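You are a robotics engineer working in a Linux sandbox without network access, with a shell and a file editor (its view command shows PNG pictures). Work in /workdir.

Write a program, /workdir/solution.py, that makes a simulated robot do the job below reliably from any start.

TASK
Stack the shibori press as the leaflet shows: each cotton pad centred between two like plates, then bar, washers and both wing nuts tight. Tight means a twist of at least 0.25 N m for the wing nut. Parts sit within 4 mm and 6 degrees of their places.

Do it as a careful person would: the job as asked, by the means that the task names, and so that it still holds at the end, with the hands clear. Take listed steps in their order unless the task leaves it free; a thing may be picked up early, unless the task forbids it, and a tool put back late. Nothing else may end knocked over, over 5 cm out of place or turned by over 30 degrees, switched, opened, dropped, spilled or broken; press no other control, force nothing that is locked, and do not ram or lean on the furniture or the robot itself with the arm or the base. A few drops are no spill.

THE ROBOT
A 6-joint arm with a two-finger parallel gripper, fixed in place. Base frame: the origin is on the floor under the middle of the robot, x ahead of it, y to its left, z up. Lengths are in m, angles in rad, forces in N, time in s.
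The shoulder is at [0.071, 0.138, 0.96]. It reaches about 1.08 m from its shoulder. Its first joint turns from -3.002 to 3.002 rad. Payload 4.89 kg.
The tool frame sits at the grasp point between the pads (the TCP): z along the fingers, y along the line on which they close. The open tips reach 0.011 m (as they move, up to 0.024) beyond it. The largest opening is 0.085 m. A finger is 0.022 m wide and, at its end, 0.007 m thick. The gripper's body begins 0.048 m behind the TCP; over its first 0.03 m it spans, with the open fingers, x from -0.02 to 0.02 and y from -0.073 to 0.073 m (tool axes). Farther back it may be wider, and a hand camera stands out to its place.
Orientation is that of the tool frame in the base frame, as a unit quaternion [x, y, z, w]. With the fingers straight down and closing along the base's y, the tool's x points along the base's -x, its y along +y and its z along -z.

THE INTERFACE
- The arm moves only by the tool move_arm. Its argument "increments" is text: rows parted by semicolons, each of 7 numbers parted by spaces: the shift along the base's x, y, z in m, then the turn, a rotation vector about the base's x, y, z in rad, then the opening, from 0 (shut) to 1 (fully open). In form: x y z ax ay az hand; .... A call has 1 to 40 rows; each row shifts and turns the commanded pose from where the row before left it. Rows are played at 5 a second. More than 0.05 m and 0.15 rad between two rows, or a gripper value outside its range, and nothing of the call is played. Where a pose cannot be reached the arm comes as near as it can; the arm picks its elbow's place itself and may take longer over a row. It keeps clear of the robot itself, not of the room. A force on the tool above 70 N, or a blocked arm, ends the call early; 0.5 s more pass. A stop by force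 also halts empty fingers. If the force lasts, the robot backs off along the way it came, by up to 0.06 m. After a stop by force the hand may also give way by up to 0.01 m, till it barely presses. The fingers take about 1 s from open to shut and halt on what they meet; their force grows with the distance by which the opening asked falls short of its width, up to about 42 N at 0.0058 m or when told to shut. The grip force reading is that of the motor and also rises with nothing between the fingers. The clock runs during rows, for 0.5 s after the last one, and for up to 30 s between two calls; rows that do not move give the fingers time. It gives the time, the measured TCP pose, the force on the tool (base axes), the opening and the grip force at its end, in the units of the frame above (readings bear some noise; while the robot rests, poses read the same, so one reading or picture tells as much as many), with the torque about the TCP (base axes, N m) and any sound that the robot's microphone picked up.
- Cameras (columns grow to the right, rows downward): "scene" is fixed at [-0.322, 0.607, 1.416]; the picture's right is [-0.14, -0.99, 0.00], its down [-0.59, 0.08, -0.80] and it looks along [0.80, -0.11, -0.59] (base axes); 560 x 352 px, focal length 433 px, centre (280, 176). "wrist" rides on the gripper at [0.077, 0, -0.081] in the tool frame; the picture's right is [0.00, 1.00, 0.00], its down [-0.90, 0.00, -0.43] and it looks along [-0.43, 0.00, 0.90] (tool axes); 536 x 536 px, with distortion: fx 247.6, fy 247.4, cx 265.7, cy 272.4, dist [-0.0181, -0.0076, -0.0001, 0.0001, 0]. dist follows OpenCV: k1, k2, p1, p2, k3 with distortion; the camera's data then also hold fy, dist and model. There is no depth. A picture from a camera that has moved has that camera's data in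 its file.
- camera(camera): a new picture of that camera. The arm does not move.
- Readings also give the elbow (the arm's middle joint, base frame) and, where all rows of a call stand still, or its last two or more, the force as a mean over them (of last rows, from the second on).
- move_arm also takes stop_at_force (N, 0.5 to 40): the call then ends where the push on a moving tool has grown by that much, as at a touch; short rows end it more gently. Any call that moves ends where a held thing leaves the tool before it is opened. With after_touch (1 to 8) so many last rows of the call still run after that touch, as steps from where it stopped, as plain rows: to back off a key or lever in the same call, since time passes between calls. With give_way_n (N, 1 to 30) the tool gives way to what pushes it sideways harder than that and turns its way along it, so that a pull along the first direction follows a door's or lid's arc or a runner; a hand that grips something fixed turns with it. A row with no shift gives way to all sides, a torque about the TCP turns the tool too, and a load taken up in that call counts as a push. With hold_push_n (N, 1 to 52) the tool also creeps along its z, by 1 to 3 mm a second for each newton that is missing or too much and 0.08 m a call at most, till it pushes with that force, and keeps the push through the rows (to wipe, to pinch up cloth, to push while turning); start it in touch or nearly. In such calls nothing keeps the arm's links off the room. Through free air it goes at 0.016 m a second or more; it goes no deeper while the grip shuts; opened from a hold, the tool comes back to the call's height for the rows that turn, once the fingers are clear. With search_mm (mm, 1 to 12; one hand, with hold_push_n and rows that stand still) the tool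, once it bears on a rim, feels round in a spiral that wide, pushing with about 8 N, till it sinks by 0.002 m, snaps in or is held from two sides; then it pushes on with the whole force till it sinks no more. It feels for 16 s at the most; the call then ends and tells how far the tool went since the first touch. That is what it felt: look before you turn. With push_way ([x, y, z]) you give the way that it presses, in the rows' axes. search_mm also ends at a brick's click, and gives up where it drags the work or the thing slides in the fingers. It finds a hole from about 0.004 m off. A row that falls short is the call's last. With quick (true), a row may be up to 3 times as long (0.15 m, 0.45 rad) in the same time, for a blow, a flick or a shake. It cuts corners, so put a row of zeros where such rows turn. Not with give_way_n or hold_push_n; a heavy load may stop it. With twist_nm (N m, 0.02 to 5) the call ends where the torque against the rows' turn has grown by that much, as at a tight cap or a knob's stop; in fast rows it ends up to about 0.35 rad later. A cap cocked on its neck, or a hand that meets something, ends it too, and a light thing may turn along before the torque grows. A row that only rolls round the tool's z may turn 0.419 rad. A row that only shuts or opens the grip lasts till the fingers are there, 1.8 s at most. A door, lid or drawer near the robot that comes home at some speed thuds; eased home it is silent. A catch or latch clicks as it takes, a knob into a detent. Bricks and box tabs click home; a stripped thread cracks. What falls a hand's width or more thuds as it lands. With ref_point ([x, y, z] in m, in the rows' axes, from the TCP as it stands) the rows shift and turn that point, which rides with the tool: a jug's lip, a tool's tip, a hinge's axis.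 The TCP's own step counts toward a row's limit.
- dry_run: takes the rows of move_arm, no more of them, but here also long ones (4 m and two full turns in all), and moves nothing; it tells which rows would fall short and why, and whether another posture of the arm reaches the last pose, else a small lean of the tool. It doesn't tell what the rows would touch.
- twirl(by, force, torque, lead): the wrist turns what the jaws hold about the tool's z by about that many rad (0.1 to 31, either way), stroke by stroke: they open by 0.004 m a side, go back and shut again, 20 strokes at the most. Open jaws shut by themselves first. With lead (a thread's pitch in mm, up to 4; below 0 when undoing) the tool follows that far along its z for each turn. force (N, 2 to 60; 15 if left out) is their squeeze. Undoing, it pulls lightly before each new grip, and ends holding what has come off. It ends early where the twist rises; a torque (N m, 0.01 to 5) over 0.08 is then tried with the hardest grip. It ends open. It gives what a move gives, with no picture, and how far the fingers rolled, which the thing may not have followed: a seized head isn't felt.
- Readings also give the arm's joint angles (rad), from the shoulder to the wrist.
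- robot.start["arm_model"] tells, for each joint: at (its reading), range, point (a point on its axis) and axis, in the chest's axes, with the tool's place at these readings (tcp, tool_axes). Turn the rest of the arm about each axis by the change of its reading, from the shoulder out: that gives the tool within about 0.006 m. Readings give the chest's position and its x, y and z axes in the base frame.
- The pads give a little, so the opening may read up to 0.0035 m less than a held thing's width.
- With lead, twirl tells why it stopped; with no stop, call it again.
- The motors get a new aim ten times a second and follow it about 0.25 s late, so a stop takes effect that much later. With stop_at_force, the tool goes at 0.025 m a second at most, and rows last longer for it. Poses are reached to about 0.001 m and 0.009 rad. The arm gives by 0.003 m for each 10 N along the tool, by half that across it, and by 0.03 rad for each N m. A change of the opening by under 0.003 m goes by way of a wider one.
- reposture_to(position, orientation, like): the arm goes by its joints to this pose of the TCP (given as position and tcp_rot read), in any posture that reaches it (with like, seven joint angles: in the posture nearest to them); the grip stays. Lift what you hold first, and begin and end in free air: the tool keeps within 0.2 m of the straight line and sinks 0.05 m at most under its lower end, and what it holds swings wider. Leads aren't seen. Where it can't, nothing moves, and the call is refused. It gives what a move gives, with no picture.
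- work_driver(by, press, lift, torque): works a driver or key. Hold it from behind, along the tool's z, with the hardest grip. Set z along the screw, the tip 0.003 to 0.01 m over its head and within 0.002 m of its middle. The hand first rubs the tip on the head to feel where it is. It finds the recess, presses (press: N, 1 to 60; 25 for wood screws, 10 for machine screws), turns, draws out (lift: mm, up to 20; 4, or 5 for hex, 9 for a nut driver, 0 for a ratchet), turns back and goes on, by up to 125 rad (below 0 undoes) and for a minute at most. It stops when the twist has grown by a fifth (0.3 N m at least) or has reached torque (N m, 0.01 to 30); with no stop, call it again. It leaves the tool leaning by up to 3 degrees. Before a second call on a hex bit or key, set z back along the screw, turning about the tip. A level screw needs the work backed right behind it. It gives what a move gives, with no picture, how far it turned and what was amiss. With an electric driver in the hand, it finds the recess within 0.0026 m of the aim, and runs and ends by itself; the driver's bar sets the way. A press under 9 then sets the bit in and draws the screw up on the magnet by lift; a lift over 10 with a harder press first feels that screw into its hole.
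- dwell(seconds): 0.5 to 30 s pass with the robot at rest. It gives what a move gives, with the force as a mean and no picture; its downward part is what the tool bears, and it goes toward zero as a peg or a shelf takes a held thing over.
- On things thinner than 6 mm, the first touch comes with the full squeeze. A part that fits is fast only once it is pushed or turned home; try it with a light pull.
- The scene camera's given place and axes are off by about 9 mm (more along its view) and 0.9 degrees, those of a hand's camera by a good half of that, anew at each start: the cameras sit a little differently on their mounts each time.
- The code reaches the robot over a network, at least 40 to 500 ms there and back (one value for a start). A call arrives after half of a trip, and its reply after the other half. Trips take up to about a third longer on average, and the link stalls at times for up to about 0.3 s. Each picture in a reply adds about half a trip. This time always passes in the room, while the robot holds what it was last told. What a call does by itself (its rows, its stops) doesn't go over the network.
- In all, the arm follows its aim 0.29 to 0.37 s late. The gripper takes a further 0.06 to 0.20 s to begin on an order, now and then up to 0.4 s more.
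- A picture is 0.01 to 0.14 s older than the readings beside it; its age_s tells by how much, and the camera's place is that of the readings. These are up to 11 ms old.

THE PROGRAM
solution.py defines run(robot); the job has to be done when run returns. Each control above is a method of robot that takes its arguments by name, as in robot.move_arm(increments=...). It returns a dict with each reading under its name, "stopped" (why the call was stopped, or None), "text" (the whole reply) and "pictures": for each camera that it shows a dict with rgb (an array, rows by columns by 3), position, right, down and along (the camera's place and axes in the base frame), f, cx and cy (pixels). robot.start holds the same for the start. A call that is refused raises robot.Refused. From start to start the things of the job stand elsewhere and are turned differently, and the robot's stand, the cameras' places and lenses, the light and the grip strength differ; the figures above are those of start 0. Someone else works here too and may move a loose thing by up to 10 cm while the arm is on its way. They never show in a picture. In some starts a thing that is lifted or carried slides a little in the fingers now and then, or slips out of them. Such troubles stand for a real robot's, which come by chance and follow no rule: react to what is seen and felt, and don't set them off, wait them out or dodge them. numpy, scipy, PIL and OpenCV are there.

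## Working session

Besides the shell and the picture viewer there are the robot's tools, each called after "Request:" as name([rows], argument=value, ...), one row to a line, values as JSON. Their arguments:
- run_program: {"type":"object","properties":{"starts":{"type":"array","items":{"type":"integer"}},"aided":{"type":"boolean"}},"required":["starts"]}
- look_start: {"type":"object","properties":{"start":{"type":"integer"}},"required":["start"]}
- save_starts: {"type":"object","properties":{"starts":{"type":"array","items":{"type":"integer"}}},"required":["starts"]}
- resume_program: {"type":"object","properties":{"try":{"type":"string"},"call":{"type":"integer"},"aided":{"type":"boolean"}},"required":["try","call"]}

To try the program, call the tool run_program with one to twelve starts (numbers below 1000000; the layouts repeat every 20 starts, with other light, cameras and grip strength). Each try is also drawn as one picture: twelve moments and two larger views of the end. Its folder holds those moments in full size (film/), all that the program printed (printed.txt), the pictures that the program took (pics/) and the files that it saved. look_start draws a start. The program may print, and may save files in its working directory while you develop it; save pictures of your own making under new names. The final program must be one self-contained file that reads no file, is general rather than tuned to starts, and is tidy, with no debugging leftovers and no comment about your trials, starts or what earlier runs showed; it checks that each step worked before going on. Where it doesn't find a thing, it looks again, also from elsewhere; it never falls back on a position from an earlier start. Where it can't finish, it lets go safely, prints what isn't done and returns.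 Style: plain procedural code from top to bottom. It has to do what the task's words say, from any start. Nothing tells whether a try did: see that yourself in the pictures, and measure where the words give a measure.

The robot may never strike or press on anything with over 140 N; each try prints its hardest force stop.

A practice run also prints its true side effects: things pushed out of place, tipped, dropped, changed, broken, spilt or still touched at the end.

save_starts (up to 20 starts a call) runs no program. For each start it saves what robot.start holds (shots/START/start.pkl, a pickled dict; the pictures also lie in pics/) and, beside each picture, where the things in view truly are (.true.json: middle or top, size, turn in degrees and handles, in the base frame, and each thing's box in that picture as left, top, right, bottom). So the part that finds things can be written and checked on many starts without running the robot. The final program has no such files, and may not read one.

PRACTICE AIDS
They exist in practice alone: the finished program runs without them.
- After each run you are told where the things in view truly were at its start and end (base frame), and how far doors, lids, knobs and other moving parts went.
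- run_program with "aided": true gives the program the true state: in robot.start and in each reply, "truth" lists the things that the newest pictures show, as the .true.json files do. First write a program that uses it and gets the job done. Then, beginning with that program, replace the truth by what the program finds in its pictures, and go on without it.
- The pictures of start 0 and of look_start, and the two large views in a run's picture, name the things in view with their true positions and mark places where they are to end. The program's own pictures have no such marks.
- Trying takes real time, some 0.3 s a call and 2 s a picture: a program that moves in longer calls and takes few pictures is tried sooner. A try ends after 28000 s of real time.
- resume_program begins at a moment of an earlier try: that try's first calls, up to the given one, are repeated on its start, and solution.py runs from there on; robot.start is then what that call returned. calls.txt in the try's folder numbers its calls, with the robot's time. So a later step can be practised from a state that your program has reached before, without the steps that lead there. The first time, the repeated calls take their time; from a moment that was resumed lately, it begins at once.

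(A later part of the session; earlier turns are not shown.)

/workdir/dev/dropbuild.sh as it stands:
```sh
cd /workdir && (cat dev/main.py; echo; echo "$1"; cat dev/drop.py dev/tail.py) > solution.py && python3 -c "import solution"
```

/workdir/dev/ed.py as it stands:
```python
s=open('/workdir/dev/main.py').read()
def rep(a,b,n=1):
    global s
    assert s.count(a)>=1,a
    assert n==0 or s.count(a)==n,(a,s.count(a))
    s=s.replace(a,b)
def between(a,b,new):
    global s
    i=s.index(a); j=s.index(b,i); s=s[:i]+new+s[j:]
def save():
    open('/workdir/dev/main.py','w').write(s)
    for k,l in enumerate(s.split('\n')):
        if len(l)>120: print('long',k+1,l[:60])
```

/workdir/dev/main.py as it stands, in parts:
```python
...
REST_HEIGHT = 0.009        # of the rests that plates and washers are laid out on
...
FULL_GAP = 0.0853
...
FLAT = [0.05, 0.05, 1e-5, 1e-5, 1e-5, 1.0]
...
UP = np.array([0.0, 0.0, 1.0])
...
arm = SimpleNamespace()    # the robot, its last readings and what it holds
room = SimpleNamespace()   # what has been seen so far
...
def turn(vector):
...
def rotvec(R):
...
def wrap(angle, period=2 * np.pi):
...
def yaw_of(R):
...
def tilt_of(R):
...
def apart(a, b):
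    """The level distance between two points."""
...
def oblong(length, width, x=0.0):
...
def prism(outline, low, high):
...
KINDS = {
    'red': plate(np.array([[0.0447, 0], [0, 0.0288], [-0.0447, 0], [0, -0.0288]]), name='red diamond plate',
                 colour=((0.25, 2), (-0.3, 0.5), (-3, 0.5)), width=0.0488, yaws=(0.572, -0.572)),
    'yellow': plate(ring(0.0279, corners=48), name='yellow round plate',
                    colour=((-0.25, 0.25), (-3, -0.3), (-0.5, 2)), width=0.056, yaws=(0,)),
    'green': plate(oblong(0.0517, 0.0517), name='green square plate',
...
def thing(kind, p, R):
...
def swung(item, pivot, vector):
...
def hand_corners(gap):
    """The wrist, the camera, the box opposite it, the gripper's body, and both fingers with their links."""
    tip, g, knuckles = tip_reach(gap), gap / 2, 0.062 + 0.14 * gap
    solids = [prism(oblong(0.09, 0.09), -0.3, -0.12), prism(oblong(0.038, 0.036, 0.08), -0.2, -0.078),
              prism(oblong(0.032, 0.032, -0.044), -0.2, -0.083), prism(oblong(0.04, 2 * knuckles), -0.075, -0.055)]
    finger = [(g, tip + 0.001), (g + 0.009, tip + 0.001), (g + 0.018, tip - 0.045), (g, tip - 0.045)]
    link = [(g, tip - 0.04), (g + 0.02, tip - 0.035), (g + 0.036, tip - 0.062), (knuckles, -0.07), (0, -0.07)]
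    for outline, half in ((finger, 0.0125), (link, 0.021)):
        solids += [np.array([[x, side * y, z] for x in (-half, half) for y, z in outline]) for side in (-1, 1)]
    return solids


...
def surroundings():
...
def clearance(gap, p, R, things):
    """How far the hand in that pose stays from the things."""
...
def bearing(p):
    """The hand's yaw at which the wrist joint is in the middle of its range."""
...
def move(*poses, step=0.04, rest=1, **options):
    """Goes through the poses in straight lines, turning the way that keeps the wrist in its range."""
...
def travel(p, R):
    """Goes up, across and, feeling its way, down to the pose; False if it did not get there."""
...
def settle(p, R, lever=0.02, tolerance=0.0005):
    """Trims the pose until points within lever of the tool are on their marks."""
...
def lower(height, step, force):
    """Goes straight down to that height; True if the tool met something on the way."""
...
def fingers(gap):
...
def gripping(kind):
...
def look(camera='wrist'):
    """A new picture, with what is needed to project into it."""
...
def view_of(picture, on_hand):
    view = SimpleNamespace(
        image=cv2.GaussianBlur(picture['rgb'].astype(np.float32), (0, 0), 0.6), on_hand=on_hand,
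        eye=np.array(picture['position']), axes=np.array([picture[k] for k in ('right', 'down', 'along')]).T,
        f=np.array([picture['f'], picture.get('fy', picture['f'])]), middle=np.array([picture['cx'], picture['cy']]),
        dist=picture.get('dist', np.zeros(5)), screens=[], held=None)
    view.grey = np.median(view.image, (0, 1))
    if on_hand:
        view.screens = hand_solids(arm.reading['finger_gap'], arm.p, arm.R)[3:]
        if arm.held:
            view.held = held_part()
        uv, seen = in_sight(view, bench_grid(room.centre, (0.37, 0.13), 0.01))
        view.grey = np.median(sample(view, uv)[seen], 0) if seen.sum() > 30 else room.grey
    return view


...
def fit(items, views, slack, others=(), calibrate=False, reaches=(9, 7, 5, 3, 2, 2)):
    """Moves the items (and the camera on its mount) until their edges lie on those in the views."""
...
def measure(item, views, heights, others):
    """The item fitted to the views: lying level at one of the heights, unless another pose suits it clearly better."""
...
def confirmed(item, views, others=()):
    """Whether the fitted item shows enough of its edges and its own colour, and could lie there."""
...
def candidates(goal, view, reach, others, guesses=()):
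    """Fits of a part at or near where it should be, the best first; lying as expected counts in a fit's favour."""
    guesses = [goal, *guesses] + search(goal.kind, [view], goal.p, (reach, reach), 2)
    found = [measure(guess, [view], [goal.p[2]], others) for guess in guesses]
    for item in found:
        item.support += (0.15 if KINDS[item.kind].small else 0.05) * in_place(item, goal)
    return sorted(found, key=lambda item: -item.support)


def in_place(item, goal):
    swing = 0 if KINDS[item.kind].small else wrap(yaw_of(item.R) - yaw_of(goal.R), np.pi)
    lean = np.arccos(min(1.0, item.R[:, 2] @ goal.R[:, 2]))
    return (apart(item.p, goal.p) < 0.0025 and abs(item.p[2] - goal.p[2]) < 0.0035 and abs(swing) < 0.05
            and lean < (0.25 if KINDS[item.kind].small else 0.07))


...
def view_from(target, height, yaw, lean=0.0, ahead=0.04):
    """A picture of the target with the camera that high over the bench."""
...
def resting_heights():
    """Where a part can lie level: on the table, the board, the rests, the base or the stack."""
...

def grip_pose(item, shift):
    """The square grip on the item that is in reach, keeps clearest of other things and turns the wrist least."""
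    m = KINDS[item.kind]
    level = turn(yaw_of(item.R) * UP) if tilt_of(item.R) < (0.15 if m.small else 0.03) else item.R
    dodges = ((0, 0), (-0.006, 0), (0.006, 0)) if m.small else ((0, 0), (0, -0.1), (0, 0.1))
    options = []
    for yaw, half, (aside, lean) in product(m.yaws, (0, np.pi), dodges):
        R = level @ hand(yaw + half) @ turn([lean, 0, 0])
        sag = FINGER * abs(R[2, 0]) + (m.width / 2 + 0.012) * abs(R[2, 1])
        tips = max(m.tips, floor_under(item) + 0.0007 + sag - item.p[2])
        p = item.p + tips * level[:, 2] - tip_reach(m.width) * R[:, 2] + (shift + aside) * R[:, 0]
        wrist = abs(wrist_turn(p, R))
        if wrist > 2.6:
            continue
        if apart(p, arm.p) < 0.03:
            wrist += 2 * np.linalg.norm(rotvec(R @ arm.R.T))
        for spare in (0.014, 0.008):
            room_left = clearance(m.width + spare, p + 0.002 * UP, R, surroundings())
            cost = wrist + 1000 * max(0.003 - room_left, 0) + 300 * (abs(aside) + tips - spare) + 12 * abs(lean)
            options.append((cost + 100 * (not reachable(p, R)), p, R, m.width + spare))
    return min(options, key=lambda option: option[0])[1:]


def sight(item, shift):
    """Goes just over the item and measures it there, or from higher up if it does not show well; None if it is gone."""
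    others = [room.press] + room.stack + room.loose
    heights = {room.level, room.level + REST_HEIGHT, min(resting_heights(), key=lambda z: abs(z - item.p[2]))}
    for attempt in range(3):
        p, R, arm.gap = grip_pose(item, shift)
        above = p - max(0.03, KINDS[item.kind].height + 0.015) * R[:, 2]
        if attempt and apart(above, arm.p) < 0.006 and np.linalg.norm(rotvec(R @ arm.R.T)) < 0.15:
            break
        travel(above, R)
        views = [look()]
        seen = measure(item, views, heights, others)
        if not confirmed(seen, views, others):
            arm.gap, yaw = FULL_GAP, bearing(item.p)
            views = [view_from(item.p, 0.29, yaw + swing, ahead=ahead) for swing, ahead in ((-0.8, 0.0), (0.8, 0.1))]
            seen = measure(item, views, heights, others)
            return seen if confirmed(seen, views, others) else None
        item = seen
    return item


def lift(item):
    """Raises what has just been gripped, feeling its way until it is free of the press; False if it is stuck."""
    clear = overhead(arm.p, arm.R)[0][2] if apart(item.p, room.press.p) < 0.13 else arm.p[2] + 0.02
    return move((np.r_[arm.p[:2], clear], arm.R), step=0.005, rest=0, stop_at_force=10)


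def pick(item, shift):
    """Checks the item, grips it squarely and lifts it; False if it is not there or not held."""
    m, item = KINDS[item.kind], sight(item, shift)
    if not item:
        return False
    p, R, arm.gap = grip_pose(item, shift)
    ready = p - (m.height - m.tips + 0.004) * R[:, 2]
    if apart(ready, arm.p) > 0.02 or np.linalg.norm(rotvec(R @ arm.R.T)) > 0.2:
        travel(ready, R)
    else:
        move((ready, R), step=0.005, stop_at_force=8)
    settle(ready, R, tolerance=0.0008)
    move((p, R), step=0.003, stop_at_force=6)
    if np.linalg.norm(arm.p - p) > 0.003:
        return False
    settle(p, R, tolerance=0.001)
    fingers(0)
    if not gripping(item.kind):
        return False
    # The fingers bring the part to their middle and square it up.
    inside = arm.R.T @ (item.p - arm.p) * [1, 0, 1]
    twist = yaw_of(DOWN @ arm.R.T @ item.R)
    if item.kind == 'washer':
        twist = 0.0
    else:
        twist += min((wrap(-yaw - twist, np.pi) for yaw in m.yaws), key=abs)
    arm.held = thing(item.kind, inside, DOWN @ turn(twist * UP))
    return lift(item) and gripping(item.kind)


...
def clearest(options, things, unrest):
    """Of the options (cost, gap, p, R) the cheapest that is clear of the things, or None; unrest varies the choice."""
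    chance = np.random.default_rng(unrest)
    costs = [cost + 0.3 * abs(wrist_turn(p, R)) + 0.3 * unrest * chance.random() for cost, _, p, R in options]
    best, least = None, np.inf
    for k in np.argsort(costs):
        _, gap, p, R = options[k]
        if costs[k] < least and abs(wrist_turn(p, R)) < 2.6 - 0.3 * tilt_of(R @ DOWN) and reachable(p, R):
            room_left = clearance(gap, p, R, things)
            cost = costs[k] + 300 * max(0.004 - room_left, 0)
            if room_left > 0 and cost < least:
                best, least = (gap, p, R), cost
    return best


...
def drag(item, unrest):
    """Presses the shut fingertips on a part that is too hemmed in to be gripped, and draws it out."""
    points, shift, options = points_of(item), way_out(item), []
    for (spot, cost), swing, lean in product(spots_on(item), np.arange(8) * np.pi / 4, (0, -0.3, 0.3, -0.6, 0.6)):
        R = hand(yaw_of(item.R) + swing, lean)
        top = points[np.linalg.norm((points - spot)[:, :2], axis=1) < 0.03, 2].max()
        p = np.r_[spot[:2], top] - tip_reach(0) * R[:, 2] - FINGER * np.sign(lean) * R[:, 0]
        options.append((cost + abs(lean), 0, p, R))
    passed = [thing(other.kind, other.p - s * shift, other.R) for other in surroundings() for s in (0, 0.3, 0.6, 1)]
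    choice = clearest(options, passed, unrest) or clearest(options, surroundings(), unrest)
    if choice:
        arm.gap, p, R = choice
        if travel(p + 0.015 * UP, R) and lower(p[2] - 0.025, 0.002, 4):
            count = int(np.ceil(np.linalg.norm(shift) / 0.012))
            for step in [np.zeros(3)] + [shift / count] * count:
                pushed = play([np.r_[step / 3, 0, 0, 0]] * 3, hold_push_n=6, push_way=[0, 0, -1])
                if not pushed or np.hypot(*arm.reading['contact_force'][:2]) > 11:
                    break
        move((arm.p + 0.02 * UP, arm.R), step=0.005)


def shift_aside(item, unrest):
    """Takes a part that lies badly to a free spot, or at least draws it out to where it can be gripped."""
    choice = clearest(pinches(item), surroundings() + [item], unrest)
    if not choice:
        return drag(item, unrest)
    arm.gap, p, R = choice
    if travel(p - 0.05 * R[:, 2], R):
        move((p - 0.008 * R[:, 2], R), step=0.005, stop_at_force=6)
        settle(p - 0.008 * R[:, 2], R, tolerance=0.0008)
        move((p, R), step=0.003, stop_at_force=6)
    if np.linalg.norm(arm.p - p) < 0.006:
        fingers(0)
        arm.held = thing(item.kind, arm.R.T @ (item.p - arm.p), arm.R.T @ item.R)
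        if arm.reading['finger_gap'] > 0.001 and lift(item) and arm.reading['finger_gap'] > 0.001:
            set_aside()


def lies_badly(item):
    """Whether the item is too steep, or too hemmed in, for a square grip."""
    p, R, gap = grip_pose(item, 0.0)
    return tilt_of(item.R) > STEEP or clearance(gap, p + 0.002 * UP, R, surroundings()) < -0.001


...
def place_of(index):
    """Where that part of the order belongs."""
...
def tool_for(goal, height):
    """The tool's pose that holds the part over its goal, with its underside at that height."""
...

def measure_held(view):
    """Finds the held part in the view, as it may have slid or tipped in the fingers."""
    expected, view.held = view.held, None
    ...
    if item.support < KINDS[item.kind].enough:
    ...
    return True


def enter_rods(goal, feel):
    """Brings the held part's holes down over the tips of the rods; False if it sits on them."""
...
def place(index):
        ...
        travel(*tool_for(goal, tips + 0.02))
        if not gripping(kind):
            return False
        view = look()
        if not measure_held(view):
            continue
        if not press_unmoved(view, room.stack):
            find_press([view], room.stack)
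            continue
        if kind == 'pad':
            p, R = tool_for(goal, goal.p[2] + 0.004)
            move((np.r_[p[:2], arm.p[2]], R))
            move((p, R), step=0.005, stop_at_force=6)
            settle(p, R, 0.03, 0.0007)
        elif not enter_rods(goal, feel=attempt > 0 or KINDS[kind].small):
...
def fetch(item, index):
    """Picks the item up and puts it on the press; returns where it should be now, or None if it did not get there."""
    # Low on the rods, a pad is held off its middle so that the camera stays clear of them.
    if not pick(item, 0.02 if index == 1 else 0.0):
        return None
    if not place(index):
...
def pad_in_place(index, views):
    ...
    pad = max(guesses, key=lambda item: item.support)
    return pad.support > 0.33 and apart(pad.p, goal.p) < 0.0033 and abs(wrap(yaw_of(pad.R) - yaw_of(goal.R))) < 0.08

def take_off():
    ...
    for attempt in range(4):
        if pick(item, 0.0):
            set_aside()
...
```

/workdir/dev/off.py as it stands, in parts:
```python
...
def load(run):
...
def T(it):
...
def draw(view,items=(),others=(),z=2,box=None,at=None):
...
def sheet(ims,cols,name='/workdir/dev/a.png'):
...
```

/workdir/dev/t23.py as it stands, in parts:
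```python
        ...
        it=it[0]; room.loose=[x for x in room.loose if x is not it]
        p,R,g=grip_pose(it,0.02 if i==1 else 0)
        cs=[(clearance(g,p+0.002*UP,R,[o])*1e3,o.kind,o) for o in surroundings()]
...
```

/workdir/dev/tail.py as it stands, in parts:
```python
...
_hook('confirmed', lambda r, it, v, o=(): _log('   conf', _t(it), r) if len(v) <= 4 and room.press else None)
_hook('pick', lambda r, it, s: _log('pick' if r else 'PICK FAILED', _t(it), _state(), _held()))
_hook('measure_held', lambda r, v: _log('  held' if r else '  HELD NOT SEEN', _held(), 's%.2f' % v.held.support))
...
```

```bash
cd /workdir/dev && cat > e6.py <<'E'
from ed import *
# hand model
rep('''    """The wrist, the camera, the box opposite it, the gripper's body, and both fingers with their links."""''',
    '''    """The wrist, the camera, the box opposite it, the gripper's neck and body, and both fingers with their links."""''')
rep("""prism(oblong(0.032, 0.032, -0.044), -0.2, -0.083), prism(oblong(0.04, 2 * knuckles), -0.075, -0.055)]""",
"""prism(oblong(0.032, 0.032, -0.044), -0.2, -0.083),
              np.vstack([prism(oblong(0.078, 0.09), -0.12, -0.098), prism(oblong(0.04, 0.11), -0.08, -0.075)]),
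              prism(oblong(0.04, 2 * knuckles), -0.075, -0.055)]""")
rep("arm.p, arm.R)[3:]","arm.p, arm.R)[4:]")
# shift
rep("def grip_pose(item, shift):","def grip_pose(item):")
rep("""    dodges = ((0, 0), (-0.006""","""    # Low on the rods, a pad is held off its middle so that the camera stays clear of them.
    shift = 0.02 if item.kind == 'pad' and len(room.stack) == 1 else 0.0
    dodges = ((0, 0), (-0.006""")
rep("grip_pose(item, shift)","grip_pose(item)",0)
rep("grip_pose(item, 0.0)","grip_pose(item)")
rep("def sight(item, shift):","def sight(item):")
rep("def pick(item, shift):","def pick(item):")
rep("sight(item, shift)","sight(item)")
rep("pick(item, 0.0)","pick(item)",0)
rep("""    # Low on the rods, a pad is held off its middle so that the camera stays clear of them.
    if not pick(item, 0.02 if index == 1 else 0.0):""","""    if not pick(item):""")
rep("surroundings()) < -0.001","surroundings()) < 0.001")
between("def sight(item):","def lift(",'''def remeasure(item, views):
    """The item as the views show it, or None. Its height is only put in question if it seems to have moved."""
    others = [room.press] + room.stack + room.loose
    known = min(resting_heights(), key=lambda height: abs(height - item.p[2]))
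    if abs(known - item.p[2]) < 0.001 and tilt_of(item.R) < 0.001:
        seen = thing(item.kind, item.p, item.R)
        fit([seen], views, FLAT, others, reaches=(5, 3, 2, 2))
        if apart(seen.p, item.p) < 0.002 and confirmed(seen, views, others):
            return seen
    seen = measure(item, views, {room.level, room.level + REST_HEIGHT, known}, others)
    return seen if confirmed(seen, views, others) else None


def sight(item):
    """Goes just over the item and measures it there, or from higher up if it does not show well; None if it is gone."""
    for attempt in range(3):
        p, R, arm.gap = grip_pose(item)
        above = p - max(0.03, KINDS[item.kind].height + 0.015) * R[:, 2]
        if attempt and apart(above, arm.p) < 0.006 and np.linalg.norm(rotvec(R @ arm.R.T)) < 0.15:
            break
        travel(above, R)
        seen = remeasure(item, [look()])
        if not seen:
            arm.gap, yaw = FULL_GAP, bearing(item.p)
            return remeasure(item, [view_from(item.p, 0.29, yaw + swing, ahead=ahead)
                                    for swing, ahead in ((-0.8, 0.0), (0.8, 0.1))])
        item = seen
    return item


''')
rep("""    settle(p, R, tolerance=0.001)
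    fingers(0)
""","""    settle(p, R, tolerance=0.001)
    if item.kind == 'washer' and abs(item.p[2] - room.level - REST_HEIGHT) > 0.002:
        # A washer that is off its rest is so thin that the fingertips have to touch what it lies on.
        lower(p[2] - 0.005, 0.001, 3)
    fingers(0)
""")
between("""    for item in found:
        item.support += (0.15 if""","def in_place(","""    found.sort(key=lambda item: -item.support - (0.15 if KINDS[item.kind].small else 0.05) * in_place(item, goal))
    for item in found:
        item.support += 0.15 * in_place(item, goal)
    return found


""")
between("def measure_held(view):","def enter_rods(",'''def measure_held():
    """Finds the held part, which may have slid or tipped in the fingers; returns the view that shows it, or None."""
    p, R = arm.p, arm.R
    for swing in (0.0, 0.8, -0.8):
        if swing:
            move((p, turn(swing * UP) @ R))
        view = look()
        expected, view.held = view.held, None
        slid = [swung(thing(expected.kind, expected.p + sag * arm.R[:, 2], expected.R), arm.p + 0.015 * arm.R[:, 2],
                      angle * arm.R[:, 1]) for sag, angle in product((0, 0.005), (-0.3, -0.15, 0, 0.15, 0.3))]
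        view.held = item = candidates(expected, view, 0.02, [], slid)[0]
        if item.support > 0.47:
            arm.held = thing(item.kind, arm.R.T @ (item.p - arm.p), arm.R.T @ item.R)
            return view
    return None


''')
rep("""        if not gripping(kind):
            return False
        view = look()
        if not measure_held(view):
            continue
""","""        view = measure_held() if gripping(kind) else None
        if not view:
            return False
""")
rep("""        if kind == 'pad':
            p, R = tool_for(goal, goal.p[2] + 0.004)
            move((np.r_[p[:2], arm.p[2]], R))
""","""        p, R = tool_for(goal, goal.p[2] + 0.004)
        move((np.r_[p[:2], arm.p[2]], R))
        if kind == 'pad':
""")
rep("apart(pad.p, goal.p) < 0.0033 and abs(wrap(yaw_of(pad.R) - yaw_of(goal.R))) < 0.08","apart(pad.p, goal.p) < 0.003 and abs(wrap(yaw_of(pad.R) - yaw_of(goal.R))) < 0.055")
# approach path
rep("""            if room_left > 0 and cost < least:
""","""            way_in = (p - back * R[:, 2] + up * UP for back, up in ((0.02, 0), (0.04, 0), (0.04, 0.03), (0.04, 0.06)))
            if room_left > 0 and cost < least and all(clearance(gap, q, R, things) > 0 for q in way_in):
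""")
rep("""        if travel(p + 0.015 * UP, R) and lower(p[2] - 0.025, 0.002, 4):
            count""","""        if travel(p - 0.04 * R[:, 2], R):
            move((p - 0.008 * R[:, 2], R), step=0.005, stop_at_force=6)
        if np.linalg.norm(arm.p - p) < 0.012 and lower(p[2] - 0.025, 0.002, 4):
            count""")
rep("if travel(p - 0.05 * R[:, 2], R):","if travel(p - 0.04 * R[:, 2], R):")
rep("""        if arm.reading['finger_gap'] > 0.001 and lift(item) and arm.reading['finger_gap'] > 0.001:
""","""        free = move((p - 0.04 * R[:, 2], R), step=0.005, stop_at_force=10) and lift(item)
        if free and arm.reading['finger_gap'] > 0.001:
""")
save()
E
python3 e6.py; sed -i "s/lambda r, it, s: _log('pick'/lambda r, it: _log('pick'/; s/^_hook('measure_held'.*/_hook('measure_held', lambda r: _log('  held' if r else '  HELD NOT SEEN', _held(), r and 's%.2f' % r.held.support))/" tail.py
sed -i 's/grip_pose(it,0.02 if i==1 else 0)/grip_pose(it)/' t23.py; python3 t23.py
cat > t28.py <<'E'
from off import *
V,L=load('024_start45'); room.stack=room.stack[:10]; room.loose=[]
it=thing('washer',[.2749,.6485,room.level],np.eye(3))
for k in (54,55): print(T(remeasure(it,[V[k]])))
sheet([draw(V[k],[it],[],z=4,box=(400,400)) for k in (54,55)],2)
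V,L=load('024_start40'); room.stack=room.stack[:1]; room.loose=[]; arm.p=np.array([0,0,2.])
it=thing('pad',[.5954,.6036,.7799],turn(np.radians(-38.1)*UP)); print(lies_badly(it)); p,R,g=grip_pose(it); print(clearance(g,p+0.002*UP,R,surroundings()))
it=place_of(1); p,R,g=grip_pose(it); print(clearance(g,p+0.002*UP,R,surroundings()))
for n in range(10):
    room.stack=[place_of(i) for i in range(n)]; it=place_of(n); p,R,g=grip_pose(it); print(n,'%.1f'%(1e3*clearance(g,p+0.002*UP,R,surroundings())),end='; ')
E
python3 t28.py
```

```text
014_start20 1 pad gap70 6.2 yellow [127.1  85.1  90.1  82.1  62.1  87.2   6.2  88.2  22.5] [349.4 -18.8   0.4]
014_start28 9 bar gap50 3.8 base [50.9 78.2 73.9 56.5 34.3 60.   3.8 68.2 25.2] [ -7.1 -93.9   0.5]
014_start29 9 bar gap50 7.8 base [54.5 89.4 77.3 51.9 30.8 60.8  7.8 69.3 24. ] [ 26.8 -99.3   0.2]
washer(274.2 648.5 748.2 y-7.7 t0.0 s0.54)
washer(274.5 648.7 748.2 y5.2 t0.0 s0.58)
False
0.005392556126653483
0.00682898965178079
0 5.5; 1 7.0; 2 5.2; 3 3.3; 4 7.2; 5 7.3; 6 5.2; 7 9.1; 8 5.4; 9 4.9; 
```

View /workdir/dev/a.png

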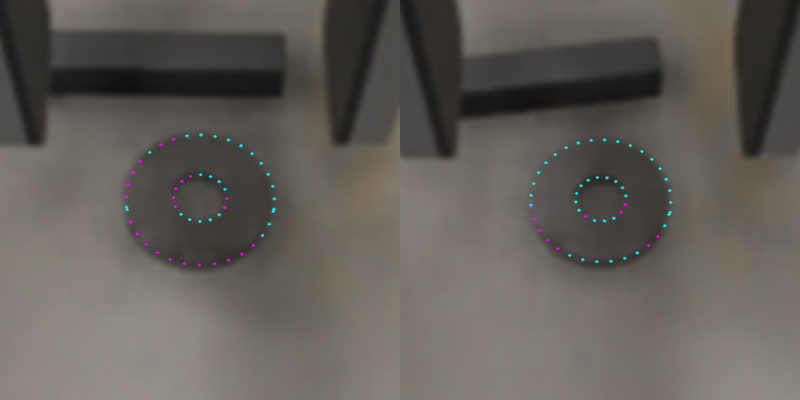

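```bash
cd /workdir && sed -i 's/^_P = .*/_P = np.array([0.6, 1, 0.6, 0.6, 1, 0.6, 0.6, 1, 0.6, 2, 2.5, 2.5, 2.5, 2.5])/' dev/drop.py && sh dev/dropbuild.sh "_DROPS={}; _RANDOM=6; _SEED=2; _SPAN=(0.0,1.0)
def run_down(*a): pass
def tighten_both(): pass"
```

```text
(no output)
```

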